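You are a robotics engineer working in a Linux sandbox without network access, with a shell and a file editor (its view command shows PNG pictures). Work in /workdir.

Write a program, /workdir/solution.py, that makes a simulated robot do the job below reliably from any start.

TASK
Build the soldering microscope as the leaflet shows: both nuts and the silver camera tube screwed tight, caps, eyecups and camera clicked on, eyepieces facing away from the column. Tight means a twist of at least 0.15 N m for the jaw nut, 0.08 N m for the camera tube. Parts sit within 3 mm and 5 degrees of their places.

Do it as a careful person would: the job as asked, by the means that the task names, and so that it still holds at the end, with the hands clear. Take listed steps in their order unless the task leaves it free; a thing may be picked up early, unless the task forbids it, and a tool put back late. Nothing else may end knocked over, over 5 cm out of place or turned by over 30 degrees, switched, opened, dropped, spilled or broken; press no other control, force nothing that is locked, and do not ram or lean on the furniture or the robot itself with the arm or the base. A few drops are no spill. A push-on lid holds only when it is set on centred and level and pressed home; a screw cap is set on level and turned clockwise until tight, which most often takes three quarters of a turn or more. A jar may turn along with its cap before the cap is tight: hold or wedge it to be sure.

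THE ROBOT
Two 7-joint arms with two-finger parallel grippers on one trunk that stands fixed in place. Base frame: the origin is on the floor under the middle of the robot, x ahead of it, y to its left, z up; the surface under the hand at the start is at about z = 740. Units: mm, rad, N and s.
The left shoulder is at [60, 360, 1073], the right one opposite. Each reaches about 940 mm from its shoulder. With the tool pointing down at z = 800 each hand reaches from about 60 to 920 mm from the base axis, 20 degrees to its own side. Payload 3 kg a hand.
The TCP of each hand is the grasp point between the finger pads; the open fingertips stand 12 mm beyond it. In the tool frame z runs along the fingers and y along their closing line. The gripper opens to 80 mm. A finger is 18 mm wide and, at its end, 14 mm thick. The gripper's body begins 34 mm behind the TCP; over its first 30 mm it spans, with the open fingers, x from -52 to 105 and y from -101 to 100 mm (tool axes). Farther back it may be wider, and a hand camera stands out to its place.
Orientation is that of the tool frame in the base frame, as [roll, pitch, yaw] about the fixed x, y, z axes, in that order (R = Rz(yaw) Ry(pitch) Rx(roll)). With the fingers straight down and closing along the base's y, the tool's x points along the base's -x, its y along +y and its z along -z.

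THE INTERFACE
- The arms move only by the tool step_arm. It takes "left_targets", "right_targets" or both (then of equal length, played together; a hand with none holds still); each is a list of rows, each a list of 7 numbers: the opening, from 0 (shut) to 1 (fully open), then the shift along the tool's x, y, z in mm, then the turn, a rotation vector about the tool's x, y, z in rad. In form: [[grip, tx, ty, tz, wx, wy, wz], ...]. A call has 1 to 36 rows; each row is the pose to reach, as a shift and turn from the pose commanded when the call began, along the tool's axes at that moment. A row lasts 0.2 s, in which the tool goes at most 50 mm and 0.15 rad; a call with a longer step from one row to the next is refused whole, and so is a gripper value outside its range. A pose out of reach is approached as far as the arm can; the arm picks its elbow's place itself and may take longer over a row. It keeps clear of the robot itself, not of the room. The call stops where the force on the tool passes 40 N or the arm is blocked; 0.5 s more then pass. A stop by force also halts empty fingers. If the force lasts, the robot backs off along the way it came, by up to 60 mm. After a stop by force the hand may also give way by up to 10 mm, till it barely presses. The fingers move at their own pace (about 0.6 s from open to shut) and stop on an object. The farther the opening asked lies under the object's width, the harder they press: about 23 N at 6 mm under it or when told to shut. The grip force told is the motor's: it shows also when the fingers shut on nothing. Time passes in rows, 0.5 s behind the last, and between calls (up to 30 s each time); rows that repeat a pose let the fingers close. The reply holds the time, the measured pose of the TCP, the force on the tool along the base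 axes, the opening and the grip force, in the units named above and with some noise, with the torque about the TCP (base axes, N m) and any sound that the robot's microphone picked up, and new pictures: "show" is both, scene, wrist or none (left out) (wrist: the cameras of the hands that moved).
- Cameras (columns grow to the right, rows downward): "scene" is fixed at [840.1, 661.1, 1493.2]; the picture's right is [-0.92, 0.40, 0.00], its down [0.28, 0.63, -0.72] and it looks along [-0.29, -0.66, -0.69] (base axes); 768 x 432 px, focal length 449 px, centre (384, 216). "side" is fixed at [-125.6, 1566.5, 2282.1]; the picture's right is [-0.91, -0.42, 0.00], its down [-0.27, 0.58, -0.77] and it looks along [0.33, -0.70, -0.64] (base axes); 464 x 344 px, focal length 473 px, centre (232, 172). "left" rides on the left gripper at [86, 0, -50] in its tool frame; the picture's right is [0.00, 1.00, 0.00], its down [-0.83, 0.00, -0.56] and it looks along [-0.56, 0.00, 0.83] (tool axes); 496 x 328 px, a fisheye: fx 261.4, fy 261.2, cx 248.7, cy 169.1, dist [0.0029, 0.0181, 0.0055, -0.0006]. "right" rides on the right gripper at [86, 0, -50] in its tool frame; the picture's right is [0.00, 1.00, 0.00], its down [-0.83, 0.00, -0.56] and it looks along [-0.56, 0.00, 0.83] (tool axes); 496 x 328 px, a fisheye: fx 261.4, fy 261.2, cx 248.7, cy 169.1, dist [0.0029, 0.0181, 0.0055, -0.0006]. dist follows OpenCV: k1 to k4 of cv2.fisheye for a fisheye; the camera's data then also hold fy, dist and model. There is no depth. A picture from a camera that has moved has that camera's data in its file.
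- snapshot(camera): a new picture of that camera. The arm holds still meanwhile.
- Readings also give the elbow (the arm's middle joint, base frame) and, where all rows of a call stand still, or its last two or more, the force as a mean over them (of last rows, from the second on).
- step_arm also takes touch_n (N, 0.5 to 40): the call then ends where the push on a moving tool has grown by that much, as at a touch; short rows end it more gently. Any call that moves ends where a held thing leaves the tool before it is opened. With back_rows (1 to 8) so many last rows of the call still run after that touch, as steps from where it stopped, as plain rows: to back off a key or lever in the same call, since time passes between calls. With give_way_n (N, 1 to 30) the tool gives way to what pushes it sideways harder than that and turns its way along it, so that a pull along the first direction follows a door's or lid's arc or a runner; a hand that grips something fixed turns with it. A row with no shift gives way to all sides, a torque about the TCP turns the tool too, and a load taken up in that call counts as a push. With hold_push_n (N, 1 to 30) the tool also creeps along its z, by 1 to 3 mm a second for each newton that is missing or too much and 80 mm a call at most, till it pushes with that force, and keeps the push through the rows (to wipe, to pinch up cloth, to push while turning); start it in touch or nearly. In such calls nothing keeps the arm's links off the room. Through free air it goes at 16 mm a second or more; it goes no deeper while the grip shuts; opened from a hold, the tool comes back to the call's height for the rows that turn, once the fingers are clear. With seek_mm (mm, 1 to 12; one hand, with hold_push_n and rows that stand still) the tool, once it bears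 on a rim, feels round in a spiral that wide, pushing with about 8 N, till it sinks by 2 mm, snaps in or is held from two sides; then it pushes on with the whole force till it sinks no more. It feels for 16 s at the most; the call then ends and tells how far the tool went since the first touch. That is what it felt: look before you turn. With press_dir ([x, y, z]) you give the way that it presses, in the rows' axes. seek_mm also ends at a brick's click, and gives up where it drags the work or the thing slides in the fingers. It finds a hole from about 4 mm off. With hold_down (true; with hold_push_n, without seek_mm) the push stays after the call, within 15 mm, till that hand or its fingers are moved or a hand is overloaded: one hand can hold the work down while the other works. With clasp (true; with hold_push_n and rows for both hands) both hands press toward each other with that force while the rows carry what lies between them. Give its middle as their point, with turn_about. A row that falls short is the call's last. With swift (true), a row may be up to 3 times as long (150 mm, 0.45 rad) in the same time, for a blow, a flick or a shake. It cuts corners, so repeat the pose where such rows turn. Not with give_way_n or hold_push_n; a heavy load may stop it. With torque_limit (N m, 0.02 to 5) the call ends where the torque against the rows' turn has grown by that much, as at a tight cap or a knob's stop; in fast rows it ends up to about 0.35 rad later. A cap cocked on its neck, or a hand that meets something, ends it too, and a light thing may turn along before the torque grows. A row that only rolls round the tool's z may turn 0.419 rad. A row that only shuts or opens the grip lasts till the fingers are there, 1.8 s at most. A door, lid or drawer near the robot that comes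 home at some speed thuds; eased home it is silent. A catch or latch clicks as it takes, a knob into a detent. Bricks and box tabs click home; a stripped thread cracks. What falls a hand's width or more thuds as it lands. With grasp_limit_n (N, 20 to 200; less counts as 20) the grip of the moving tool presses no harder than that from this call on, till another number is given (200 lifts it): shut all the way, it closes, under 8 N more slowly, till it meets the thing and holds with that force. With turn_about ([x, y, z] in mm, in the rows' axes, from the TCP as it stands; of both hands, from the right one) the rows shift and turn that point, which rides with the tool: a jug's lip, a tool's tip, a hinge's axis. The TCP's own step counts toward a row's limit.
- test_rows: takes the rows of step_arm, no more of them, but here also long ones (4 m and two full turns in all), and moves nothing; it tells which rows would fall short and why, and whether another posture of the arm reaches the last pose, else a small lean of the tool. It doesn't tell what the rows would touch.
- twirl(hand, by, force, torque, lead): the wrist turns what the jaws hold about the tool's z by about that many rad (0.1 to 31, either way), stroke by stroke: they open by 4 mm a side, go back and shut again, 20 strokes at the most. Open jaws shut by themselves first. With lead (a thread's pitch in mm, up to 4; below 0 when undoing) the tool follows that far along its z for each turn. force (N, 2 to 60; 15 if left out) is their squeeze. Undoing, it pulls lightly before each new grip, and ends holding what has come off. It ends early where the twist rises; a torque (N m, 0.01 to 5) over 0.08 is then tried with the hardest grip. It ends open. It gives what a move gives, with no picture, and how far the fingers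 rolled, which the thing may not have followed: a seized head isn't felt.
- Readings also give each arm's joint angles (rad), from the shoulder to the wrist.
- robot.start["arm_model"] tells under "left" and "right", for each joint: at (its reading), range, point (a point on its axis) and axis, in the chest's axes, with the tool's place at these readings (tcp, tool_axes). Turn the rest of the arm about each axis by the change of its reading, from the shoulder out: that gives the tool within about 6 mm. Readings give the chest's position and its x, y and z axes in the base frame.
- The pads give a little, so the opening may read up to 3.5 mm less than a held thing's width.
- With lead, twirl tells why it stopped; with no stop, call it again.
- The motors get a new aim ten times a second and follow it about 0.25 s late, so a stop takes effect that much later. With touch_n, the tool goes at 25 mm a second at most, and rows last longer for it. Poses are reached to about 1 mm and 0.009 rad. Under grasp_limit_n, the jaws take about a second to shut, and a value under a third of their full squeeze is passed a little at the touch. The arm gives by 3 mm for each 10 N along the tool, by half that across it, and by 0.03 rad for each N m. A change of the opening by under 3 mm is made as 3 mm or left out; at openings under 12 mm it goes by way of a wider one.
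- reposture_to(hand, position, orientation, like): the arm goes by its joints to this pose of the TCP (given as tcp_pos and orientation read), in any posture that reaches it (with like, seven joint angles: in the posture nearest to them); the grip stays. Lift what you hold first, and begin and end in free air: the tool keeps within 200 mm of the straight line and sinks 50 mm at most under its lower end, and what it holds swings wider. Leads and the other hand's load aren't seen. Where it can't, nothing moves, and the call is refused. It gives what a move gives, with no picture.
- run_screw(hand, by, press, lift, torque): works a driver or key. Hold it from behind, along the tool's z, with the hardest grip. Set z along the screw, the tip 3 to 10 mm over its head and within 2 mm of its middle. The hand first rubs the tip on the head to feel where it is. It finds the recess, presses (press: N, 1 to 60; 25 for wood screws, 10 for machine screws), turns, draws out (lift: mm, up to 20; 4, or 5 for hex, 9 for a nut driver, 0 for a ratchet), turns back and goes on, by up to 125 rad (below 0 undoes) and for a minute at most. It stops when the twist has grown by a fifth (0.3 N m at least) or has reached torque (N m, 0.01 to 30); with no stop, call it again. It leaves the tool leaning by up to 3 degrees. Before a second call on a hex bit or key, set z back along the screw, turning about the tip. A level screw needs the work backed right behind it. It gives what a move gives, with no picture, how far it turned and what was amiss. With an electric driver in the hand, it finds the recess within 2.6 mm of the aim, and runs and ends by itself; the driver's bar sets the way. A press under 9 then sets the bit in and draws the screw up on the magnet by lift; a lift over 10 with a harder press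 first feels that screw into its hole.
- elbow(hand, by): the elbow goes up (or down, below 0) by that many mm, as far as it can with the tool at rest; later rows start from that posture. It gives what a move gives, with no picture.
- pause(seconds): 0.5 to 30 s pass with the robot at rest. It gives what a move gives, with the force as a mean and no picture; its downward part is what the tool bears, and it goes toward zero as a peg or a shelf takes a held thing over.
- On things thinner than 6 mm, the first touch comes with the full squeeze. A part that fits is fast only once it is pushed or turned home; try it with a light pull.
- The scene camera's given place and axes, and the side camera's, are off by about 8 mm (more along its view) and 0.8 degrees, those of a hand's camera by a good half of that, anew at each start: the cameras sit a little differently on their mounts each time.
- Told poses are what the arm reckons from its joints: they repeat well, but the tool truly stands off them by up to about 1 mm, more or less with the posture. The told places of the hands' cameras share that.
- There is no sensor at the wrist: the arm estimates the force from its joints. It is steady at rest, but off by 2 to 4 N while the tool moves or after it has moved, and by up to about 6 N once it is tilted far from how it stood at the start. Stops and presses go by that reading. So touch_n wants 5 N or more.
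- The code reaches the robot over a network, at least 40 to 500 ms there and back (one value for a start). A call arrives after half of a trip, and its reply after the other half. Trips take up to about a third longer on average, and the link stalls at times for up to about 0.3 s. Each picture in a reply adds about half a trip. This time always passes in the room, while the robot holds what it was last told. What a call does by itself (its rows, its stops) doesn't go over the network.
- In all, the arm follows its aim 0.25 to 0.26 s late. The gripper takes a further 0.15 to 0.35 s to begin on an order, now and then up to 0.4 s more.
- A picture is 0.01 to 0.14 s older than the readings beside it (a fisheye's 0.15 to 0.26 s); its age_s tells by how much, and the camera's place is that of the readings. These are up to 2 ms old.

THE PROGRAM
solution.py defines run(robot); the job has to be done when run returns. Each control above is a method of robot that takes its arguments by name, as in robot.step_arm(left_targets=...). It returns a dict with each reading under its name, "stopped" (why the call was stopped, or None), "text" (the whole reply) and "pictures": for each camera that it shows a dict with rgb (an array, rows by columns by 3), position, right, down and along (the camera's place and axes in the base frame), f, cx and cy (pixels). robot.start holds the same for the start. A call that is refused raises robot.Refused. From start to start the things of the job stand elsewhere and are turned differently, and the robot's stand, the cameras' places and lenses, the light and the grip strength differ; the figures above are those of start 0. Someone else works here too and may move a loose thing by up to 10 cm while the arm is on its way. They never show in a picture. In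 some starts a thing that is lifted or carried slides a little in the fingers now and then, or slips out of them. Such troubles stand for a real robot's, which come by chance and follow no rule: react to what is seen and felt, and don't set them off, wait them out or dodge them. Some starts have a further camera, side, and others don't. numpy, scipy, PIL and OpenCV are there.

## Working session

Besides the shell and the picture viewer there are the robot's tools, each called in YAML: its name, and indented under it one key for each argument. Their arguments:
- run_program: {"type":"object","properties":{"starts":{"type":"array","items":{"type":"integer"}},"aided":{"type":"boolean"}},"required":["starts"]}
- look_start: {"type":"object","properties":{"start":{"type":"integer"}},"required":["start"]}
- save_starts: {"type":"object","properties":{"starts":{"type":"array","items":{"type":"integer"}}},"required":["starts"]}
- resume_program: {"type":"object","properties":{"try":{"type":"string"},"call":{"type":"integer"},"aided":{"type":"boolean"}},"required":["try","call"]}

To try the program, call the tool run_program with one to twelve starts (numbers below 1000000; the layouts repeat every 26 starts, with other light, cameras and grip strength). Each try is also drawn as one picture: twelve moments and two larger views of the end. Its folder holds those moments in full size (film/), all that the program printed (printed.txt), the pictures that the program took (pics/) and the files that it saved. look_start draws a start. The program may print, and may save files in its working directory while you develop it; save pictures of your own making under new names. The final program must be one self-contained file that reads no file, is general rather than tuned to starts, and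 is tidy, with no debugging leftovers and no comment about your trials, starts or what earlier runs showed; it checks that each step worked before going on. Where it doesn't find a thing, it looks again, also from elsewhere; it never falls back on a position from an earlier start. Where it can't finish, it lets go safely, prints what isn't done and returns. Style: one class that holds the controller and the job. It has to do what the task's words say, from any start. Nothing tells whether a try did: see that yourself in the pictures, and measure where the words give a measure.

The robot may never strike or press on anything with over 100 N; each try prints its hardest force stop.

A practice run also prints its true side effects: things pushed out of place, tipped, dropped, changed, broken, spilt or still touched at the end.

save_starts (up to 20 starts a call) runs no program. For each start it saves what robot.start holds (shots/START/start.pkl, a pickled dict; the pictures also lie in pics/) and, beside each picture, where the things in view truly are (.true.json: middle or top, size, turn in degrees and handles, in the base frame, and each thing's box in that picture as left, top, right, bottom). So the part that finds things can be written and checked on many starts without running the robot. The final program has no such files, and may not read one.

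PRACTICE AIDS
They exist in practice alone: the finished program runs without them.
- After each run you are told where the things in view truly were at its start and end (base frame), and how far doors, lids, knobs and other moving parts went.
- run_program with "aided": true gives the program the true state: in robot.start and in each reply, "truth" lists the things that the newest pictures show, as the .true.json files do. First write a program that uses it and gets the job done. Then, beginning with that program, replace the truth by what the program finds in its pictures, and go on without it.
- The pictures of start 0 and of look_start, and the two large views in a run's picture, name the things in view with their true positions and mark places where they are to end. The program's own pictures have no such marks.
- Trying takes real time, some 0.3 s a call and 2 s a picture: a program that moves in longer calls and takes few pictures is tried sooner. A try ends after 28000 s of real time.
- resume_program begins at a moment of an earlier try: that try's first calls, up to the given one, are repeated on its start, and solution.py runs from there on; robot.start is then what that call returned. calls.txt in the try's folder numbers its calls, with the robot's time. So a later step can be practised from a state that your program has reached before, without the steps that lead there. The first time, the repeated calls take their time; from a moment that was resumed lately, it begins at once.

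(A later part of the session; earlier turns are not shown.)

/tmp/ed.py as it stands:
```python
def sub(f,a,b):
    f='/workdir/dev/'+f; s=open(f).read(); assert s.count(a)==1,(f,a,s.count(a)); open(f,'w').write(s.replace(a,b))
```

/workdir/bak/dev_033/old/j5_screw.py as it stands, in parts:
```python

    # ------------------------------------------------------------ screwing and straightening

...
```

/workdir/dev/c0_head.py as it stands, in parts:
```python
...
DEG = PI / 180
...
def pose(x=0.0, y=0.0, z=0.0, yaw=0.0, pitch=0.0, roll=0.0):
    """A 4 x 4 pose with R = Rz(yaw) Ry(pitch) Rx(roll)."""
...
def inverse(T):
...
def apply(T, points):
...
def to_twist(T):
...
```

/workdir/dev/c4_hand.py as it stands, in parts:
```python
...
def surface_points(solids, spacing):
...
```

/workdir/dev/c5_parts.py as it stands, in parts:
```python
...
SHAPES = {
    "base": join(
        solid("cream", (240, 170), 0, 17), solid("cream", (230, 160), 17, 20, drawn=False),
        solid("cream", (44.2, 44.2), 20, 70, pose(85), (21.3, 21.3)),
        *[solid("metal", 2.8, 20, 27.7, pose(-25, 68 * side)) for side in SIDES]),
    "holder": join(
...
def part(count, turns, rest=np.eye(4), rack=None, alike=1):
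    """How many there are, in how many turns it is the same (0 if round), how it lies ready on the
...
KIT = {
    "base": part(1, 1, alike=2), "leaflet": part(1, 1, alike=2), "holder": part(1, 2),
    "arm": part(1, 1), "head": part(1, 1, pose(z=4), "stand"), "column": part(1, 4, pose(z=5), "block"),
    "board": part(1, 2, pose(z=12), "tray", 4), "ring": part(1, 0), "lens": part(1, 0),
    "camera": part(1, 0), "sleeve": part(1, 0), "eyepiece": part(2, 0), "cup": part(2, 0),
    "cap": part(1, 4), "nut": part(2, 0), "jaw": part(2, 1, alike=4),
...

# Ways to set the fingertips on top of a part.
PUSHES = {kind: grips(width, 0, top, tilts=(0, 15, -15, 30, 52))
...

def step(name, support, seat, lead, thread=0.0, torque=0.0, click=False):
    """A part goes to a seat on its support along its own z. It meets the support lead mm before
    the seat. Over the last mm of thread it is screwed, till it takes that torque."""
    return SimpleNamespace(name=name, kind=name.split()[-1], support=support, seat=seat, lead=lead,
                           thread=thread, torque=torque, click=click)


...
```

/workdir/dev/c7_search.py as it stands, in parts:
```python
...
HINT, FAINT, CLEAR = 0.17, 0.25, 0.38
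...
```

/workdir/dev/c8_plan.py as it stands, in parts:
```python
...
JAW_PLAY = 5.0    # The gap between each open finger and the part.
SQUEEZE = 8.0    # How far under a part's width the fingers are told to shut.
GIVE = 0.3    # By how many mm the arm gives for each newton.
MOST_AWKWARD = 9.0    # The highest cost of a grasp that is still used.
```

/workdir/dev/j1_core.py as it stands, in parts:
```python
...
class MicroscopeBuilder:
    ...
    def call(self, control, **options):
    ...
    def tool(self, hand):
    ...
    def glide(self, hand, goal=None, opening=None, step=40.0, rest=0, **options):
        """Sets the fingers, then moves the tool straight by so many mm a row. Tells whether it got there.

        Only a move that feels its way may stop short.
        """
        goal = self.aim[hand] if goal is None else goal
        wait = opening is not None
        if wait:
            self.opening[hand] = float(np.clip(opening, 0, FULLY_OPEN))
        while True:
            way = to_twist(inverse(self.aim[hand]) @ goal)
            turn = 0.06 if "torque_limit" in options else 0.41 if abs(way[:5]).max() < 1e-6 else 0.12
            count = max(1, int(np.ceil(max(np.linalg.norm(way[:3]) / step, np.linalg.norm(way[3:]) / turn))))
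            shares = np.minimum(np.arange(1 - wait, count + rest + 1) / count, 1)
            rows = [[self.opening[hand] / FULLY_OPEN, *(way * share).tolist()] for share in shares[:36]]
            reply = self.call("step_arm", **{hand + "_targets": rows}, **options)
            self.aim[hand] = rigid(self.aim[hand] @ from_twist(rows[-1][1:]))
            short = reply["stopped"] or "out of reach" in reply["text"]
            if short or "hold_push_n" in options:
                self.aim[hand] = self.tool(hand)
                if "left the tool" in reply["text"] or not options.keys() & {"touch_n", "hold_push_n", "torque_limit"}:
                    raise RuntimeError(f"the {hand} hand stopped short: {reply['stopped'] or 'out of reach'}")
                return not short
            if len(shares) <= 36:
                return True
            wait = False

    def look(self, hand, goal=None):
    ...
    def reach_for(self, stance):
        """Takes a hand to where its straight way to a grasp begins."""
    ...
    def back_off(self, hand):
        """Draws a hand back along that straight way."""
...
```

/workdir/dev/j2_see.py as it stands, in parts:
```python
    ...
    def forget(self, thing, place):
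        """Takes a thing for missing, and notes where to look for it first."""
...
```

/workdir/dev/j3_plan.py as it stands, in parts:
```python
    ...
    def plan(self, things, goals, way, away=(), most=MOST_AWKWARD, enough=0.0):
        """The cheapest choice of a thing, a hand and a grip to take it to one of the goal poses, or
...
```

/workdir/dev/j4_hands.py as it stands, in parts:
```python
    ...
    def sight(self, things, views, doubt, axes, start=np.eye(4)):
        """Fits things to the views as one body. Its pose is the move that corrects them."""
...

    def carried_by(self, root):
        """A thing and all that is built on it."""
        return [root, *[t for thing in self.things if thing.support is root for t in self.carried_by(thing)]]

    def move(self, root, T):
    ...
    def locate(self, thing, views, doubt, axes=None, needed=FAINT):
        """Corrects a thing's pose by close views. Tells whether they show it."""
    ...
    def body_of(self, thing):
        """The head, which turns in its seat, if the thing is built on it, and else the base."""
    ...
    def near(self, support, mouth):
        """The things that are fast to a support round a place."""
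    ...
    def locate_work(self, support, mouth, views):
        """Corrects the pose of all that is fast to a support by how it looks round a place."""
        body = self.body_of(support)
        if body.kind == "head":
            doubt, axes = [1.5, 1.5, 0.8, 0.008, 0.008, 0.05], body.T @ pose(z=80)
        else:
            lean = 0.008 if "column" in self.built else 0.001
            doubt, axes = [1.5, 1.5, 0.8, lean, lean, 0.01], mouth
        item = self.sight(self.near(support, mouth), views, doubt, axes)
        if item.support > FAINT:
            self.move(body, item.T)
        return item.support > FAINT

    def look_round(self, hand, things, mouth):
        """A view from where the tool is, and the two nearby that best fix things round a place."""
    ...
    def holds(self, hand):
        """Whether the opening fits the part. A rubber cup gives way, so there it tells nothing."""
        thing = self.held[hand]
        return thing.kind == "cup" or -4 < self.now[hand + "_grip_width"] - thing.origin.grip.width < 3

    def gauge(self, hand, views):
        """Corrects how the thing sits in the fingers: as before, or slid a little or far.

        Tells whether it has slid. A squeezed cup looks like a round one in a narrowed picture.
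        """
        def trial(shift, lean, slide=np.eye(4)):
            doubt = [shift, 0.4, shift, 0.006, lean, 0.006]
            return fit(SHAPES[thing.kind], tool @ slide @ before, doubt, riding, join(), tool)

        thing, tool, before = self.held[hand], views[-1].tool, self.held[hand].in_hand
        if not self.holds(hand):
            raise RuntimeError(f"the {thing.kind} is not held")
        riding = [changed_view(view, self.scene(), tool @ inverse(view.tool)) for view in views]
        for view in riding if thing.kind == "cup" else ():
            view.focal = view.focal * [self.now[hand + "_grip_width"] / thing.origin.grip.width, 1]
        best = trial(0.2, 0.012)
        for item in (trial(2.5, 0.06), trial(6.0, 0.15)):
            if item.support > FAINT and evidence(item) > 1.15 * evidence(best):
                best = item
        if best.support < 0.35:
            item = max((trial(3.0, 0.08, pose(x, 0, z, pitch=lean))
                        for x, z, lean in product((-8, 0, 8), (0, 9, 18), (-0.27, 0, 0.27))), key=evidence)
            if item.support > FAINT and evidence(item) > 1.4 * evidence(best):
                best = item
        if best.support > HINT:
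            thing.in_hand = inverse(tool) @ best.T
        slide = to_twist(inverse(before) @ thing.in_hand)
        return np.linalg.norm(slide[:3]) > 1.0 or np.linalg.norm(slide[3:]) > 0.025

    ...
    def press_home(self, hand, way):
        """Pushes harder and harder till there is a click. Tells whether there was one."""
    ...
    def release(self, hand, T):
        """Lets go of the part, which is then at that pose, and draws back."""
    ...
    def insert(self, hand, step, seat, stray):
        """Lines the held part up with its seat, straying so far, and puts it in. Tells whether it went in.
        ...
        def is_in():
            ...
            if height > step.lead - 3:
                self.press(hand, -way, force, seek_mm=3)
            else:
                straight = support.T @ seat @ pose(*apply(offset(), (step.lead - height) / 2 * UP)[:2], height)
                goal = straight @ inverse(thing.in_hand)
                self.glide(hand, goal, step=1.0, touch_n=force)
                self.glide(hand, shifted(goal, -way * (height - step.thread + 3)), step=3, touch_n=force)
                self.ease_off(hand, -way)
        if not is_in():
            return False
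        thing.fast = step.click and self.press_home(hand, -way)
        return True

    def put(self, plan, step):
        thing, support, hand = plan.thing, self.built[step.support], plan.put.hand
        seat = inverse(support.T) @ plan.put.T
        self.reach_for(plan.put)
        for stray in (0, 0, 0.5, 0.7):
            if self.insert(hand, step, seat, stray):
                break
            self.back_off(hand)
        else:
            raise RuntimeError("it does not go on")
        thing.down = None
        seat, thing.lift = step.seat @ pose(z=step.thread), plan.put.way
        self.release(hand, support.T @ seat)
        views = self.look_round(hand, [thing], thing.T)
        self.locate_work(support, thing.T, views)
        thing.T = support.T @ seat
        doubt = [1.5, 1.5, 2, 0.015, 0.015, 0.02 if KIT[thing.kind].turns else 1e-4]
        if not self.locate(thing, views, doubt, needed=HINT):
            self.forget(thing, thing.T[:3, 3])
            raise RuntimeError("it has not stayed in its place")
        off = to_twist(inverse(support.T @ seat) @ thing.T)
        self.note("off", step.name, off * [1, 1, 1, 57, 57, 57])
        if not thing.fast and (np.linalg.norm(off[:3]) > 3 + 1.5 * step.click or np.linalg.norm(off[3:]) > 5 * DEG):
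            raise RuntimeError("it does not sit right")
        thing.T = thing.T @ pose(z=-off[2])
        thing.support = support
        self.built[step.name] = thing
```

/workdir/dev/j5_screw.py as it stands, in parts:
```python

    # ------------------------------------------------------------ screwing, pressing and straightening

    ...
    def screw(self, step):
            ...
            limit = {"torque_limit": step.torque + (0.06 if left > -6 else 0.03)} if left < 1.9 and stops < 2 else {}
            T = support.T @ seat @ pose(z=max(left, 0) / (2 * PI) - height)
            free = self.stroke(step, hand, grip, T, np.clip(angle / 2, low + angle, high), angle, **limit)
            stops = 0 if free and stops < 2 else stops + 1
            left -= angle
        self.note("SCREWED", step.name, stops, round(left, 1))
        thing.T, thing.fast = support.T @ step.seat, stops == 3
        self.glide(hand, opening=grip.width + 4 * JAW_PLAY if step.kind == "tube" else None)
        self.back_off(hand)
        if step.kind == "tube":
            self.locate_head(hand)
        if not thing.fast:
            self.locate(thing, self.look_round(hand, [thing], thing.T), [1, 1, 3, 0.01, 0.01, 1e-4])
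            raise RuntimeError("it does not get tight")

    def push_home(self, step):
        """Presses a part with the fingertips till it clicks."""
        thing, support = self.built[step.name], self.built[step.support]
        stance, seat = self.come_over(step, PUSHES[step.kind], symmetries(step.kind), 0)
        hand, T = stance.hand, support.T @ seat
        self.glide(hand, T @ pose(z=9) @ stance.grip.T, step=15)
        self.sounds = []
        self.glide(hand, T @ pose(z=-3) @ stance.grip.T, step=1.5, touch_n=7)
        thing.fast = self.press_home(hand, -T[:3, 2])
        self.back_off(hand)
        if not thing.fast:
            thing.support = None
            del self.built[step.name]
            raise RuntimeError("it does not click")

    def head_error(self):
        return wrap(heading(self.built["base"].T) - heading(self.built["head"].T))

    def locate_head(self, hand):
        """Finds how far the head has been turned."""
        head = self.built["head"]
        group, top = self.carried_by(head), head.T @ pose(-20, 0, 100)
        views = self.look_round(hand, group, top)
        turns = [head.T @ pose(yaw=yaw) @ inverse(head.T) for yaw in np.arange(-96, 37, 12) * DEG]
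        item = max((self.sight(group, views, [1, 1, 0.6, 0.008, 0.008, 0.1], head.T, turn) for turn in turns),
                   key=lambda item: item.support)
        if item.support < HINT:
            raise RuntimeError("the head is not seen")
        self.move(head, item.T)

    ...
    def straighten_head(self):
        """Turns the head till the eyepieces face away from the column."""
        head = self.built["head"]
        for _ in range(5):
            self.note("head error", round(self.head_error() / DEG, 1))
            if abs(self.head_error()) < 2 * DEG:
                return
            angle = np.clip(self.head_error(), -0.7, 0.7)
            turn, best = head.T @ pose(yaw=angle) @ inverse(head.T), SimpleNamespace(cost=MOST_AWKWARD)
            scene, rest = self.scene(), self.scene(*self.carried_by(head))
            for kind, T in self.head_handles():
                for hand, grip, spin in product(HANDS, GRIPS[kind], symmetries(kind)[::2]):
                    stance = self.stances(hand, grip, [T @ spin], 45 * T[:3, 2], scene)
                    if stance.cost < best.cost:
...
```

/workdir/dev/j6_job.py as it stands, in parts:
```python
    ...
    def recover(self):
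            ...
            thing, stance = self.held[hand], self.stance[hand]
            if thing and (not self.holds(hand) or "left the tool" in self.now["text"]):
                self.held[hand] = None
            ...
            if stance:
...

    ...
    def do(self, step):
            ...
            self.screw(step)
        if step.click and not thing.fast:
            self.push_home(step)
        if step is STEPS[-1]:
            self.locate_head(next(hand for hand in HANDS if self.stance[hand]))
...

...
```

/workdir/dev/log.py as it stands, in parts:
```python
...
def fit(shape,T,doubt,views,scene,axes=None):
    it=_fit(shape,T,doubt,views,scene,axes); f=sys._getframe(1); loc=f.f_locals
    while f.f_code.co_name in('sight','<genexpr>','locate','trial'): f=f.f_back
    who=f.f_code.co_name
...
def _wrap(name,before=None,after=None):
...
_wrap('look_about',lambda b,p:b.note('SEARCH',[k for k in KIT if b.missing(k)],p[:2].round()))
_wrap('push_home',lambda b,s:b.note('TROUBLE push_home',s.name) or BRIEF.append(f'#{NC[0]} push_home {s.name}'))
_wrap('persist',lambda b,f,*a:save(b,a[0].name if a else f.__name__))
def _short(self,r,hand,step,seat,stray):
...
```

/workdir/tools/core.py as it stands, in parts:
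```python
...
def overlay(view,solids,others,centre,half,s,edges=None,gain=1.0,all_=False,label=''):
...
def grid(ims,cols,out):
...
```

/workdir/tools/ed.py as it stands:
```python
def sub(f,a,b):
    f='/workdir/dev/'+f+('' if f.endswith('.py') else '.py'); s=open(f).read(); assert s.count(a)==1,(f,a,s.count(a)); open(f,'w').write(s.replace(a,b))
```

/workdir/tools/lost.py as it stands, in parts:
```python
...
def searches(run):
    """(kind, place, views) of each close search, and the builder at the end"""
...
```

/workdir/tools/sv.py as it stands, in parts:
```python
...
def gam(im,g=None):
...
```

```bash
cd /workdir && grep -n "SEARCH\|cand cup\|TROUBLE\|^== before\|pick cup\|thud" runs/033_start106/trace.txt | awk -F: '$1>1400' | cut -c1-260 | tail -60; cat tools/rec.py
```

```text
1443:== before cap call 812 clock 1716.7 cpu 196
1491:== before ring call 840 clock 1764.0 cpu 199
1539:== before lens call 868 clock 1824.3 cpu 216
1585:== before head call 894 clock 1877.7 cpu 230
1631:== before tube call 920 clock 1947.2 cpu 258
1758:== before camera call 1001 clock 2106.2 cpu 270
1810:== before first eyepiece call 1033 clock 2165.4 cpu 273
1856:== before second eyepiece call 1058 clock 2214.2 cpu 278
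1903:== before first cup call 1085 clock 2262.7 cpu 282
1904:* pick cup [ 540.79 -310.77  739.29] right 0 [ 0.  0. 15.] 0.0 0.5 0.1
1909:  [622] pick cup sup 0.64 seen 155 move [-0.55  0.8   0.83  0.   -0.    0.  ] err [0.42 0.32 0.41]
1911:  [623] pick cup sup 0.58 seen 217 move [-0.18  0.09 -0.    0.   -0.   -0.  ] err [0.37 0.31 0.32]
1912:  [624] pick cup sup 0.61 seen 372 move [ 0.03 -0.02  0.11  0.   -0.    0.  ] err [0.31 0.27 0.29]
1966:* TROUBLE it has not stayed in its place
1967:* SEARCH ['cup'] [480. -26.]
1979:  cand cup 477,-86,-0d(0.98,0,-0.2):0.32/139 488,-86,-0d(0.98,0,-0.2):0.32/134 552,-87,5d(0.98,0,-0.2):0.28/132 607,-83,0d(0.98,0,-0.2):0.16/124 490,109,0:0.11/149
1980:* SEARCH ['cup'] [477. -86.]
1991:  cand cup 391,-85,8d(0,0,1):0.49/199 469,-86,8d(0.98,0,-0.2):0.33/155 396,-99,-0:0.15/238 538,-92,-2d(0.98,0,-0.2):0.18/147 642,-22,20:0.20/104
1992:* SEARCH ['cup'] [391. -85.]
2005:  cand cup 462,-80,4d(0.98,0,-0.2):0.20/265 439,-33,-0d(0.98,0,-0.2):0.12/226 435,42,-1d(0.98,0,-0.2):0.15/145 540,-96,-1d(0.98,0,-0.2):0.14/156 542,-77,-0:0.10/96
2006:* SEARCH ['cup'] [552. -87.]
2019:  cand cup 391,-86,0d(0,0,-1):0.71/289 391,-85,7d(0,0,1):0.54/230 480,-80,-2d(0.98,0,-0.2):0.35/167 532,-82,1d(0.98,0,-0.2):0.21/248 643,-9,20d(0.98,0,-0.2):0.22/208
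2020:* SEARCH ['cup'] [391. -86.]
2034:  cand cup 470,-85,-0d(0.98,0,-0.2):0.16/236 435,41,0d(0.98,0,-0.2):0.16/150 440,-38,-0d(0.98,0,-0.2):0.12/230 534,-81,-0d(0.98,0,-0.2):0.14/115 542,-77,0:0.12/97
2069:  cand cup 541,-311,-1:0.71/408 541,-311,3d(0,0,1):0.62/383 771,491,0d(0.98,0,-0.2):0.19/189 713,491,-0d(0.98,0,-0.2):0.16/202 755,491,0d(0.98,0,-0.2):0.15/203
2070:* SEARCH ['cup'] [ 541. -311.]
2079:  cand cup 541,-310,0:0.71/511 541,-311,2d(0,0,1):0.36/491 539,-311,-2d(0.98,0,-0.2):0.27/318 523,-317,1d(0.98,0,-0.2):0.09/289 632,-216,0d(0.98,0,-0.2):0.12/61
2080:* pick cup [ 540.55 -310.44  740.01] right 0 [ 0.  0. 15.] 0.0 0.3 0.1
2083:  [648] pick cup sup 0.65 seen 156 move [-0.39 -0.27  0.22  0.    0.    0.  ] err [0.36 0.38 0.41]
2085:  [649] pick cup sup 0.57 seen 216 move [ 0.16  0.36 -0.26  0.    0.    0.  ] err [0.34 0.34 0.32]
2086:  [650] pick cup sup 0.61 seen 372 move [-0.05 -0.13  0.04  0.   -0.    0.  ] err [0.29 0.29 0.29]
2133:  #1245 step_ r [] p=[ 468.8  -24.1 1042.4] F=[ 1.6  1.6 -1.5] Tz=-0.17 w=45.5 g=0.2 t=2661.0 heard: thud
2141:* TROUBLE it has not stayed in its place
2142:* SEARCH ['cup'] [487. -33.]
2153:  cand cup 472,-87,-2d(0.98,0,-0.2):0.31/124 595,-85,7d(0.98,0,-0.2):0.24/127 577,-84,-1d(0.98,0,-0.2):0.24/120 535,-90,-0d(0.98,0,-0.2):0.17/112 648,-11,20:0.20/40
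2154:* SEARCH ['cup'] [472. -87.]
2166:  cand cup 393,-86,0d(0,0,-1):0.44/294 391,-84,6d(0,0,1):0.49/211 471,-85,6d(0.98,0,-0.2):0.31/218 586,-80,0d(0.98,0,-0.2):0.14/159 547,-84,-0d(0.98,0,-0.2):0.12/195
2167:* SEARCH ['cup'] [393. -86.]
2180:  cand cup 481,-87,5d(0.98,0,-0.2):0.22/239 469,-83,-3d(0.98,0,-0.2):0.20/277 439,-34,-0d(0.98,0,-0.2):0.12/227 543,-91,-0d(0.98,0,-0.2):0.12/124 541,-84,0:0.09/134
2216:  cand cup 472,-85,6d(0.98,0,-0.2):0.28/224 648,-12,20:0.17/171 650,-11,21d(0,0,1):0.16/163 761,483,0d(0.98,0,-0.2):0.15/190 743,501,1d(0.98,0,-0.2):0.18/56
2217:* SEARCH ['cup'] [472. -85.]
2229:  cand cup 392,-84,7d(0,0,1):0.49/239 394,-86,6d(0,0,-1):0.32/332 475,-82,3d(0.98,0,-0.2):0.32/206 535,-84,-0d(0.98,0,-0.2):0.16/149 541,-77,1d(0.98,0,-0.2):0.17/129
2230:* SEARCH ['cup'] [392. -84.]
2242:  cand cup 481,-82,-0d(0.98,0,-0.2):0.16/252 441,-66,-0d(0.98,0,-0.2):0.16/260 435,40,0d(0.98,0,-0.2):0.14/149 537,-95,-1d(0.98,0,-0.2):0.14/161 421,-55,0:0.04/404
2243:* SEARCH ['cup'] [743. 501.]
2253:  cand cup 711,509,19d(0.98,0,-0.2):0.53/32 763,509,19d(0.98,0,-0.2):0.53/29 867,494,0d(0.98,0,-0.2):0.30/47 813,489,-0d(0.98,0,-0.2):0.19/58
2254:* TROUBLE no hand can get at the cup
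2255:* TROUBLE no hand can get at the cup
2256:* TROUBLE no hand can get at the cup
2257:* TROUBLE no hand can get at the cup
2258:== before rest call 1349 clock 2920.6 cpu 627
2259:== before end call 1349 clock 2920.6 cpu 627
exec(open('/workdir/tools/sv.py').read())
from PIL import Image
class Run:
    def __init__(s,n):
        s.d=sorted(glob.glob(f'/workdir/runs/{n}*'.replace('/*','')))[0]; s.R=pickle.load(open(s.d+'/rec.pkl','rb'))
        s.files=sorted(f for f in glob.glob(s.d+'/pics/*.png'))
    def view(s,d):
        v=SimpleNamespace(**d); f=d.get('file')
        if f is None:
            if not hasattr(s,'J'): s.J=[(f,json.load(open(f[:-3]+'json'))) for f in s.files if f[-8:-4] in('left','ight')]
            fs=sorted((x for x in s.J if v.hand in x[0]),key=lambda x:np.linalg.norm(np.array(x[1]['position'])-apply(v.tool,[86,0,-50]))+100*np.linalg.norm(np.array(x[1]['right'])-v.tool[:3,1]))
            f=fs[0][0]
            if 'key' in d: f=min((x[0] for x in fs[:4]),key=lambda f:abs(cv2.GaussianBlur(np.array(Image.open(f).convert('RGB'),np.float32),(0,0),0.6)[::37,::41].sum()-d['key']))
        v.image=cv2.GaussianBlur(np.array(Image.open(f).convert('RGB'),np.float32),(0,0),0.6); v.file=f; return v
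    def show(s,i,half=60,sc=3,which=None,raw=False,centre=None):
        r=s.R[i]; out=[]
        for k,d in enumerate(r['views']):
            if which is not None and k not in [w%len(r['views']) for w in which]: continue
            v=s.view(d); S=placed(r['shape'],r['T']); c=S['T'][:,:3,3].mean(0) if centre is None else apply(r['T'],centre)
            if raw: out.append(overlay(v,None,None,c,half,sc,label=f'{i} raw'))
            out.append(overlay(v,S,r['scene'],c,half,sc,label=f"{i} {r['who']} {r['kind']} {r['support']:.2f}"))
        return out
```

```bash
cd /workdir && grep -l "push_home" runs/*/trace.txt | while read f; do echo $f $(grep -c "TROUBLE push_home" $f) $(grep "TROUBLE push_home" $f | sort | uniq -c | tr '\n' ' '); done; echo; grep -h "head error" runs/033_*/trace.txt | tr '\n' ' ' | sed 's/\* head error//g'; echo; for r in runs/033_*; do echo $r $(grep "head error\|^== before \(camera\|rest\)" $r/trace.txt | sed 's/\* head error//; s/== before \([a-z]*\).*/|\1/' | tr '\n' ' '); done; grep -h "^\* off.*\(cup\|cap\|camera\)" runs/033_*/trace.txt
```

```text
 33.1  0.0  9.5  5.6  4.3  3.2  3.0  2.9  2.8  2.8  2.7  2.8  3.3  3.8  3.6  3.5  3.4  3.5  3.4  3.3  3.3  3.5  3.2  3.2  3.2  2.3  2.5  3.3  3.1  3.1  3.0  3.0  4.0  -0.2  1.7  0.5  18.8  0.8  -17.4  -6.0  -2.1  -0.8  42.8  2.4  0.1  -0.3  3.1  -0.2  38.6  0.2  6.6  3.3  1.5  26.0  -0.2  1.6  18.8  0.1  2.7  1.7  35.8  -0.2  2.4  2.1  1.5 
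runs/033_start104 33.1 0.0 |camera 9.5 5.6 4.3 3.2 3.0 2.9 2.8 2.8 2.7 2.8 3.3 3.8 3.6 3.5 3.4 3.5 3.4 3.3 3.3 3.5 3.2 3.2 3.2 2.3 2.5 3.3 3.1 3.1 3.0 3.0 |rest
runs/033_start105 4.0 -0.2 |camera 1.7 |rest
runs/033_start106 0.5 |camera |rest
runs/033_start107 18.8 0.8 |camera -17.4 -6.0 -2.1 -0.8 |rest
runs/033_start108 42.8 2.4 0.1 |camera -0.3 |rest
runs/033_start109 3.1 -0.2 |camera |rest
runs/033_start110 38.6 0.2 |camera 6.6 3.3 1.5 |rest
runs/033_start111 26.0 -0.2 |camera 1.6 |rest
runs/033_start112 18.8 0.1 |camera 2.7 1.7 |rest
runs/033_start122 35.8 -0.2 |camera 2.4 2.1 1.5 |rest
* off cap [-0.03  0.25  0.17  0.66  0.11  0.08]
* off camera [ 0.27  0.03  0.71 -0.15  0.05  0.  ]
* off first cup [ 0.38  0.34  0.21  0.01 -0.16 -0.  ]
* off second cup [ 2.2   4.84 -1.71 -1.74  0.23  0.  ]
* off cap [-0.25  0.27 -0.08  0.91  0.19 -0.21]
* off camera [-0.16  0.12  0.81  0.29 -0.21  0.  ]
* off first cup [ 0.15  0.26  0.87 -0.24 -0.05  0.  ]
* off second cup [ 0.52  0.92  0.22 -0.07 -0.09 -0.  ]
* off cap [ 0.17 -0.07 -0.07 -0.16  0.28  0.01]
* off camera [-0.06 -0.2   0.82 -0.25 -0.27 -0.  ]
* off cap [-0.62  0.11  0.14  0.9  -0.25 -0.6 ]
* off camera [-0.04 -0.15  0.82  0.03 -0.14  0.  ]
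* off first cup [ 0.05 -0.06  0.64 -0.46 -0.04 -0.  ]
* off second cup [ 0.15 -0.14  0.68  0.47 -0.21 -0.  ]
* off cap [ 0.8   0.06 -0.22  0.23  0.37  0.01]
* off camera [ 0.37 -0.18  0.55 -0.23 -0.39 -0.  ]
* off first cup [0.1  0.41 0.57 0.01 0.12 0.  ]
* off second cup [ 0.1  -0.03  0.85  0.41  0.09 -0.  ]
* off cap [-0.28  0.27  0.09  0.46  0.51 -0.34]
* off camera [-0.1   0.19  1.   -0.08 -0.04  0.  ]
* off cap [-0.52 -1.    0.   -0.54  0.05  0.05]
* off camera [-0.04  0.21  0.71 -0.18 -0.08  0.  ]
* off first cup [-0.15  0.07  0.54  0.13 -0.16 -0.  ]
* off second cup [-0.17  0.6   0.28 -0.41 -0.49  0.  ]
* off cap [-0.52 -0.29 -0.52  0.39 -0.06  0.45]
* off camera [ 0.21  0.14  0.5  -0.06 -0.2  -0.  ]
* off first cup [-0.01  0.16  0.6   0.16  0.29  0.  ]
* off second cup [-0.19  0.14  0.26  0.31 -0.1  -0.  ]
* off cap [-0.1  -0.16 -0.2  -0.26 -0.12 -0.08]
* off camera [-0.14  0.12  0.75  0.15  0.15 -0.  ]
* off first cup [ 0.06  0.09  0.09 -0.06  0.06 -0.  ]
* off second cup [-0.17  0.1   0.66 -0.12 -0.13  0.  ]
* off cap [-1.4  -1.14  0.07  0.18 -0.1  -0.49]
* off camera [ 0.05  0.32  0.68 -0.14  0.24  0.  ]
* off first cup [ 0.11  0.22  0.73  0.12 -0.07 -0.  ]
* off second cup [-0.18 -0.34  0.69  0.23 -0.04 -0.  ]
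```

```bash
cd /workdir && cat > /tmp/f1.py <<'EOF'
exec(open('/workdir/tools/ed.py').read())
# 1, 2: gauge
sub('j4_hands','''        """Whether the opening fits the part. A rubber cup gives way, so there it tells nothing."""
        thing = self.held[hand]
        return thing.kind == "cup" or -4 < self.now[hand + "_grip_width"] - thing.origin.grip.width < 3
''','''        """Whether the fingers press on something as wide as the part. A rubber cup gives way."""
        def fits():
            gap = self.now[hand + "_grip_width"] - thing.origin.grip.width
            return self.now[hand + "_finger_force"] > 1.5 and (thing.kind == "cup" or -4 < gap < 3)

        thing = self.held[hand]
        if not fits():
            self.call("pause", seconds=1)
        return fits()
''')
sub('j4_hands','''        def trial(shift, lean, slide=np.eye(4)):
            doubt = [shift, 0.4, shift, 0.006, lean, 0.006]
''','''        def trial(shift, lean, slide=np.eye(4)):
            doubt = [shift, min(shift, 0.4), shift, min(lean, 0.006), lean, min(lean, 0.006)]
''')
sub('j4_hands','''        for view in riding if thing.kind == "cup" else ():
            view.focal = view.focal * [self.now[hand + "_grip_width"] / thing.origin.grip.width, 1]
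        best = trial(0.2, 0.012)
''','''        width = self.now[hand + "_grip_width"] + PAD_GIVE * self.now[hand + "_finger_force"]
        for view in riding if thing.kind == "cup" else ():
            view.focal = view.focal * [min(width / thing.origin.grip.width, 0.99), 1]
        reach = np.linalg.norm(apply(before, surface_points(SHAPES[thing.kind], 20)), axis=1).max()
        best = trial(0.3, 0.012) if len(views) > 1 else trial(0.2, min(0.25 / reach, 0.012))
''')
sub('c8_plan','''SQUEEZE = 8.0    # How far under a part's width the fingers are told to shut.
''','''SQUEEZE = 14.0    # How far under a part's width the fingers are told to shut.
PAD_GIVE = 0.06    # By how many mm the pads give for each newton.
''')
# 3: false alarms
sub('j1_core','''            short = reply["stopped"] or "out of reach" in reply["text"]
            if short or "hold_push_n" in options:
                self.aim[hand] = self.tool(hand)
                if "left the tool" in reply["text"] or not options.keys() & {"touch_n", "hold_push_n", "torque_limit"}:
                    raise RuntimeError(f"the {hand} hand stopped short: {reply['stopped'] or 'out of reach'}")
                return not short
            if len(shares) <= 36:
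                return True
''','''            short = reply["stopped"] or "out of reach" in reply["text"]
            if short or "hold_push_n" in options:
                self.aim[hand] = self.tool(hand)
            if "left the tool" in reply["text"]:
                self.check_hold(hand)
            elif short and not options.keys() & {"touch_n", "hold_push_n", "torque_limit"}:
                raise RuntimeError(f"the {hand} hand stopped short: {reply['stopped'] or 'out of reach'}")
            elif short or len(shares) <= 36:
                return not short
''')
sub('j4_hands','''    def gauge(self, hand, views):''','''    def check_hold(self, hand):
        if self.held[hand] and not self.holds(hand):
            raise RuntimeError(f"the {self.held[hand].kind} is not in the fingers")

    def gauge(self, hand, views):''')
sub('j4_hands','''        if not self.holds(hand):
            raise RuntimeError(f"the {thing.kind} is not held")
''','''        self.check_hold(hand)
''')
sub('j4_hands','''        if not self.holds(hand):
            raise RuntimeError(f"the {thing.kind} is not in the fingers")
        self.back_off(hand)
''','''        self.check_hold(hand)
        self.back_off(hand)
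''')
sub('j6_job','''            if thing and (not self.holds(hand) or "left the tool" in self.now["text"]):''','''            if thing and not self.holds(hand):''')
# 4: clicks
sub('j4_hands','''        if not is_in():
            return False
        thing.fast = step.click and self.press_home(hand, -way)
        return True
''','''        return is_in() and (not step.click or self.press_home(hand, -way))
''')
s=open('dev/j5_screw.py').read(); a=s.index('    def push_home'); b=s.index('    def head_error'); open('dev/j5_screw.py','w').write(s[:a]+s[b:])
s=open('dev/c5_parts.py').read(); a=s.index('# Ways to set the fingertips'); b=s.index('def step(name'); open('dev/c5_parts.py','w').write(s[:a]+s[b:])
sub('j6_job','''        if step.click and not thing.fast:
            self.push_home(step)
''','')
sub('log','''_wrap('push_home',lambda b,s:b.note('TROUBLE push_home',s.name) or BRIEF.append(f'#{NC[0]} push_home {s.name}'))
''','')
sub('j5_screw','screwing, pressing and straightening','screwing and straightening')
# 5: slack
sub('j5_screw','''        """Turns the head till the eyepieces face away from the column."""
        head = self.built["head"]
''','''        """Turns the head till the eyepieces face away from the column.

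        By as much as it lags behind the hand, the next turn goes further.
        """
        head, lag = self.built["head"], 0.0
''')
sub('j5_screw','''            angle = np.clip(self.head_error(), -0.7, 0.7)
            for share''','''            angle = np.clip(self.head_error() + lag * np.sign(self.head_error()), -0.7, 0.7)
            for share''')
sub('j5_screw','''            self.back_off(hand)
            self.locate_head(hand)
        raise RuntimeError("the head does not stay straight")
''','''            self.back_off(hand)
            expected = self.head_error()
            self.locate_head(hand)
            lag = np.clip((self.head_error() - expected) * np.sign(angle), 0, 5 * DEG)
        if abs(self.head_error()) > 4 * DEG:
            raise RuntimeError("the head does not stay straight")
''')
EOF
python /tmp/f1.py && grep -n "come_over" dev/j*.py; cat /tmp/cupb.py | head -40
```

```text
dev/j5_screw.py:8:    def come_over(self, step, options, turns, height):
dev/j5_screw.py:67:        stance, seat = self.come_over(step, GRIPS[step.kind], turns, height)
import sys
exec(open('/workdir/tools/rec.py').read())
def gauges(r,kind):
    W={}; picks=[]
    for l in open(r.d+'/trace.txt'):
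        if l.startswith('  #') and ' w=' in l: n=int(l.split()[0][1:]); W[n]=(float(l.split(' w=')[1].split()[0]),float(l.split(' g=')[1].split()[0]))
    last=None
    for i,x in enumerate(r.R):
        if x['who']=='pick': last=None
        if x['who']=='gauge' and x['kind']==kind and x['doubt'][0]==0.2:
            if last is None: last=[]; picks.append(last)
            x['w']=W[x['call']]; last.append(x)
    return picks
if __name__=='__main__':
  for n in sys.argv[1:]:
    r=Run(n)
    for P in gauges(r,'cup'):
        prior=inverse(P[0]['axes'])@P[0]['T0']; out=[]
        for x in P[:3]:
            V=[r.view(d) for d in x['views']]; tool=x['axes']; w=x['w'][0]
            for v in V: v.focal=r.view(x['views'][0]).focal[1]*np.array([w/35.9 if w<31 else 1,1])
            it=fit(x['shape'],tool@prior,[2.5,.4,2.5,.006,.06,.006],V,join(),tool)
            out.append(f"w{w:.0f} {it.support:.2f} {it.move[0]:4.1f} {it.move[1]:4.1f} {it.move[2]:4.1f} {it.move[4]*57:2.0f}")
        print(n[4:],' | '.join(out),flush=True)
```

```bash
cd /workdir && cat > /tmp/f2.py <<'EOF'
exec(open('/workdir/tools/ed.py').read())
sub('j4_hands','''        body = self.body_of(support)
        if body.kind == "head":
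            doubt, axes = [1.5, 1.5, 0.8, 0.008, 0.008, 0.05], body.T @ pose(z=80)
        else:
            lean = 0.008 if "column" in self.built else 0.001
            doubt, axes = [1.5, 1.5, 0.8, lean, lean, 0.01], mouth
        item = self.sight(self.near(support, mouth), views, doubt, axes)
        if item.support > FAINT:
            self.move(body, item.T)
        return item.support > FAINT
''','''        body, things = self.body_of(support), self.near(support, mouth)
        if body.kind == "head":
            item = self.sight_head(things, views, (0, -9, 9, -18, 18))
        else:
            lean = 0.008 if "column" in self.built else 0.001
            item = self.sight(things, views, [1.5, 1.5, 0.8, lean, lean, 0.01], mouth)
        if item.support > FAINT:
            self.move(body, item.T)
''')
sub('j4_hands','''    def carried_by(self, root):''','''    def sight_head(self, things, views, turns):
        """The best such fit for things on the head, which may have turned by any of these degrees."""
        axes = self.built["head"].T @ pose(z=80)
        return max((self.sight(things, views, [1.5, 1.5, 0.8, 0.008, 0.008, 0.06], axes,
                               axes @ pose(yaw=turn * DEG) @ inverse(axes)) for turn in turns),
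                   key=lambda item: item.support)

    def carried_by(self, root):''')
sub('j5_screw','''        group, top = self.carried_by(head), head.T @ pose(-20, 0, 100)
        views = self.look_round(hand, group, top)
        turns = [head.T @ pose(yaw=yaw) @ inverse(head.T) for yaw in np.arange(-96, 37, 12) * DEG]
        item = max((self.sight(group, views, [1, 1, 0.6, 0.008, 0.008, 0.1], head.T, turn) for turn in turns),
                   key=lambda item: item.support)
''','''        group = self.carried_by(head)
        item = self.sight_head(group, self.look_round(hand, group, head.T @ pose(-20, 0, 100)), range(-99, 37, 9))
''')
s=open('dev/j4_hands.py').read(); a=s.index('    def put(self')
s=s[:a]+'''    def check_seat(self, hand, thing, support, seat):
        """Looks whether a part that was let go sits on its seat, and notes just how."""
        views = self.look_round(hand, [thing], thing.T)
        self.locate_work(support, thing.T, views)
        thing.T = support.T @ seat
        doubt = [1.5, 1.5, 2, 0.015, 0.015, 0.02 if KIT[thing.kind].turns else 1e-4]
        if not self.locate(thing, views, doubt, needed=HINT):
            self.forget(thing, thing.T[:3, 3])
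            raise RuntimeError("it has not stayed in its place")
        off = to_twist(inverse(support.T @ seat) @ thing.T)
        self.note("off", thing.kind, off * [1, 1, 1, 57, 57, 57])
        if np.linalg.norm(off[:3]) > 3 or np.linalg.norm(off[3:]) > 5 * DEG:
            raise RuntimeError("it does not sit right")
        thing.T = thing.T @ pose(z=-off[2])

    def put(self, plan, step):
        """Puts the held part on its seat. A part that has to click is not let go before it has."""
        thing, support, hand = plan.thing, self.built[step.support], plan.put.hand
        seat = inverse(support.T) @ plan.put.T
        self.reach_for(plan.put)
        for stray in (0, 0, 0.5, 0.7):
            if self.insert(hand, step, seat, stray):
                break
            self.back_off(hand)
        else:
            raise RuntimeError("it does not go on")
        thing.down, thing.lift, seat = None, plan.put.way, step.seat @ pose(z=step.thread)
        self.release(hand, support.T @ seat)
        if not step.click:
            self.check_seat(hand, thing, support, seat)
        thing.support, self.built[step.name] = support, thing
'''
open('dev/j4_hands.py','w').write(s)
EOF
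python /tmp/f2.py; grep -n "\.fast\|fast=" dev/j*.py; sed -i "s/in('sight','<genexpr>','locate','trial')/in('sight','sight_head','<genexpr>','locate','trial')/" dev/log.py; tools/build.sh dev/aid.py dev/log.py; cat tools/mock.py | head -60; cat tools/sv.py
```

```text
dev/j2_see.py:53:        thing = SimpleNamespace(kind=kind, T=T, support=None, lift=None, fast=False, down=None)
dev/j5_screw.py:84:        thing.T, thing.fast = support.T @ step.seat, stops == 3
dev/j5_screw.py:89:        if not thing.fast:
dev/j6_job.py:57:        if step.thread and not thing.fast:
2339 solution.py
exec(open('/workdir/tools/sv.py').read())
exec(compile(''.join(open(f).read() for f in sorted(glob.glob('/workdir/dev/j[0-9]_*.py'))),'jobs','exec'))
MicroscopeBuilder.note=lambda *a:None
def mock(s):
    f=f'/tmp/mock{s}.pkl'
    if s not in SV:
        return from_ck(sorted(f for k in (s,s+26,s+52,s+78) for f in glob.glob(f'/workdir/runs/*_start{k}/ck_holder.pkl')+glob.glob(f'/workdir/runs/*_start{k}/ck_make_room.pkl'))[-1])
    d=pickle.load(open(SV[s],'rb')); b=MicroscopeBuilder(SimpleNamespace(start=d['start'],Refused=KeyError))
    if os.path.exists(f):
        b.things,b.built,b.room,b.bounds,b.mount,b.hints=pickle.load(open(f,'rb'))
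    else:
        V,C,m,tr=load_survey(s); b.overview=lambda stray=0:list(V)
        def lf(h,*a):
            k=[i for i,v in enumerate(C) if v.hand==h]
            if not k: return []
            v=C.pop(k[0]); v.T=v.tool@b.mount[h]; return [v]
        b.look_from=lf
        t0=time.time(); b.survey(); print('survey',s,round(time.time()-t0),{k:np.round(b.hints[k])[:,:2].tolist() if b.hints[k] else [] for k in KIT if b.missing(k)})
        for t in b.things:
            ts=[u for u in tr if u.kind==t.kind]
            if ts:
                u=min(ts,key=lambda u:np.linalg.norm(u.T[:3,3]-t.T[:3,3])); e=np.linalg.norm(u.T[:2,3]-t.T[:2,3]); n=KIT[t.kind].turns if t.kind in KIT else 0
                a=wrap(heading(t.T)-heading(u.T),2*PI/n)/DEG if n else 0
                if e>2.5 or abs(a)>3: print('   off',t.kind,round(e,1),round(a))
        for u in tr:
            if u.kind in KIT and b.missing(u.kind) and all(np.linalg.norm(u.T[:2,3]-t.T[:2,3])>15 for t in b.things): b.add(u.kind,u.T)
        if b.missing('tube'):
            it=max(b.candidates('tube',V,b.bounds,{}),key=lambda i:i.support-1*(s==4 and i.T[0,3]<845)); b.add('tube',it.T@KIT['tube'].rest)
        pickle.dump((b.things,b.built,b.room,b.bounds,b.mount,b.hints),open(f,'wb'))
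    for h in HANDS: park_mock(b,h)
    return b
def from_ck(path,parked=True):
    b=MicroscopeBuilder.__new__(MicroscopeBuilder); d,_=pickle.load(open(path,'rb')); vars(b).update(d); b.now=d.get('now',{}); b.chance=np.random.default_rng(0); b.lost=d.get('lost',set())
    for t in b.things: t.down=getattr(t,'down',None)
    if parked:
        for h in HANDS: park_mock(b,h)
    return b
def park_mock(b,h):
    T=parking_pose(b.arms[h]); b.now[h+'_joint angles']=b.arms[h].at; b.now[h+'_joint angles']=b.posture(h,T,BENCH)[1]; b.now[h+'_grip_width']=50
    b.now[h+'_tcp_pos']=T[:3,3]; b.now[h+'_orientation']=Rotation.from_matrix(T[:3,:3]).as_euler('xyz')
exec(open('/workdir/tools/core.py').read()); exec(open('/workdir/dev/aid.py').read())
SV={int(f.split('start')[1].split('/')[0]):f for f in sorted(glob.glob('/workdir/runs/*/survey.pkl'))}
def load_survey(s):
    d=pickle.load(open(SV[s],'rb')); st=d['start']; mount={}
    for h in HANDS: mount[h]=inverse(pose(*st[h+'_tcp_pos'],*st[h+'_orientation'][::-1]))@camera_pose(st['pictures'][h])
    views=[]
    for h,p,tool,w in d['raw']:
        v=make_view(p,tool@mount[h],h,placed(hand_solids(w),tool)); v.tool=tool; views.append(v)
    truth=truth_things(json.load(open(f'/workdir/shots/{s%26}/pics/000_scene.true.json'))['things'])
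    return views[:d['n']],views[d['n']:],mount,truth
def gam(im,g=None):
    g=g or np.percentile(im,97); return (255*np.clip(im[...,::-1]/g,0,1)**0.8).astype(np.uint8)
```

```bash
cd /workdir && export OMP_NUM_THREADS=1 OPENBLAS_NUM_THREADS=1 && cat > /tmp/l1.py <<'EOF'
exec(open('/workdir/tools/lost.py').read())
exec(open('/workdir/tools/rec.py').read().split('\n',1)[1])
b,S,views=searches('033_start106')
print(b.bounds, [(t.kind,t.T[:3,3].round()) for t in b.things if t.kind in('cup','base')])
for k,(kind,p,L) in enumerate(S): print(k,kind,p,L)
ims=[]
for k in (2,3):
    for v in views(S[k][2]):
        ims.append(overlay(v,None,None,np.array([391,-86,748.]),70,2,label=f'{k}'))
b,S,views=searches('033_start109')
print(b.bounds, [(t.kind,t.T[:3,3].round()) for t in b.things if t.kind in('cup','base')])
for k in (0,2):
    for v in views(S[k][2]):
        ims.append(cv2.resize(gam(v.image),(424,280))[:,72:352])
grid(ims,4,'/tmp/o.png')
EOF
python /tmp/l1.py
```

```text
(np.float64(347.15790689396306), np.float64(985.1579068939631), np.float64(-574.5976827010581), np.float64(590.4023172989419)) [('base', array([566.,  10., 739.])), ('cup', array([391., -85., 739.])), ('cup', array([711., 496., 771.]))]
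0 jaw [423. 372. 740.] [(54, 'left', 80.0), (56, 'left', 80.0), (65, 'left', 80.0), (67, 'left', 80.0)]
1 jaw [404.  69. 740.] [(69, 'left', 80.0), (71, 'left', 80.0), (73, 'left', 80.0), (75, 'left', 80.0)]
2 jaw [404.  69. 740.] [(155, 'left', 80.0), (157, 'left', 80.0), (159, 'left', 80.0), (161, 'left', 80.0)]
3 jaw [379.  24. 740.] [(163, 'left', 80.0), (165, 'left', 80.0), (167, 'left', 80.0), (169, 'left', 80.0)]
4 cup [480. -26. 740.] [(1118, 'right', 45.5), (1122, 'right', 45.5), (1126, 'right', 45.5)]
5 cup [477. -86. 740.] [(1129, 'right', 45.5), (1133, 'right', 45.5), (1136, 'right', 45.5)]
6 cup [391. -85. 740.] [(1139, 'right', 45.5), (1143, 'right', 45.5), (1146, 'right', 45.5), (1148, 'right', 45.5)]
7 cup [552. -87. 740.] [(1150, 'right', 45.5), (1153, 'right', 45.5), (1157, 'left', 38.7), (1160, 'left', 38.7)]
8 cup [391. -86. 740.] [(1165, 'right', 45.5), (1168, 'right', 45.5), (1171, 'right', 45.5), (1173, 'right', 45.5)]
9 cup [ 541. -311.  740.] [(1209, 'right', 45.5), (1211, 'right', 45.5), (1213, 'right', 45.5), (1215, 'right', 45.5)]
10 cup [487. -33. 740.] [(1253, 'right', 45.5), (1256, 'right', 45.5), (1260, 'right', 45.5)]
11 cup [472. -87. 740.] [(1263, 'right', 45.5), (1265, 'right', 45.5), (1268, 'right', 45.5), (1271, 'right', 45.5)]
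12 cup [393. -86. 740.] [(1275, 'right', 45.5), (1278, 'right', 45.5), (1281, 'right', 45.5), (1283, 'right', 45.5)]
13 cup [472. -85. 740.] [(1320, 'right', 45.5), (1322, 'right', 45.5), (1326, 'right', 45.5), (1329, 'right', 45.5)]
14 cup [392. -84. 740.] [(1332, 'right', 45.5), (1335, 'right', 45.5), (1338, 'right', 45.5), (1340, 'right', 45.5)]
15 cup [743. 501. 740.] [(1344, 'left', 38.7), (1348, 'left', 38.7)]
(np.float64(333.9025470845568), np.float64(971.9025470845568), np.float64(-627.8335711367871), np.float64(537.1664288632129)) [('base', array([551., -35., 738.])), ('cup', array([ 580., -199.,  740.]))]
```

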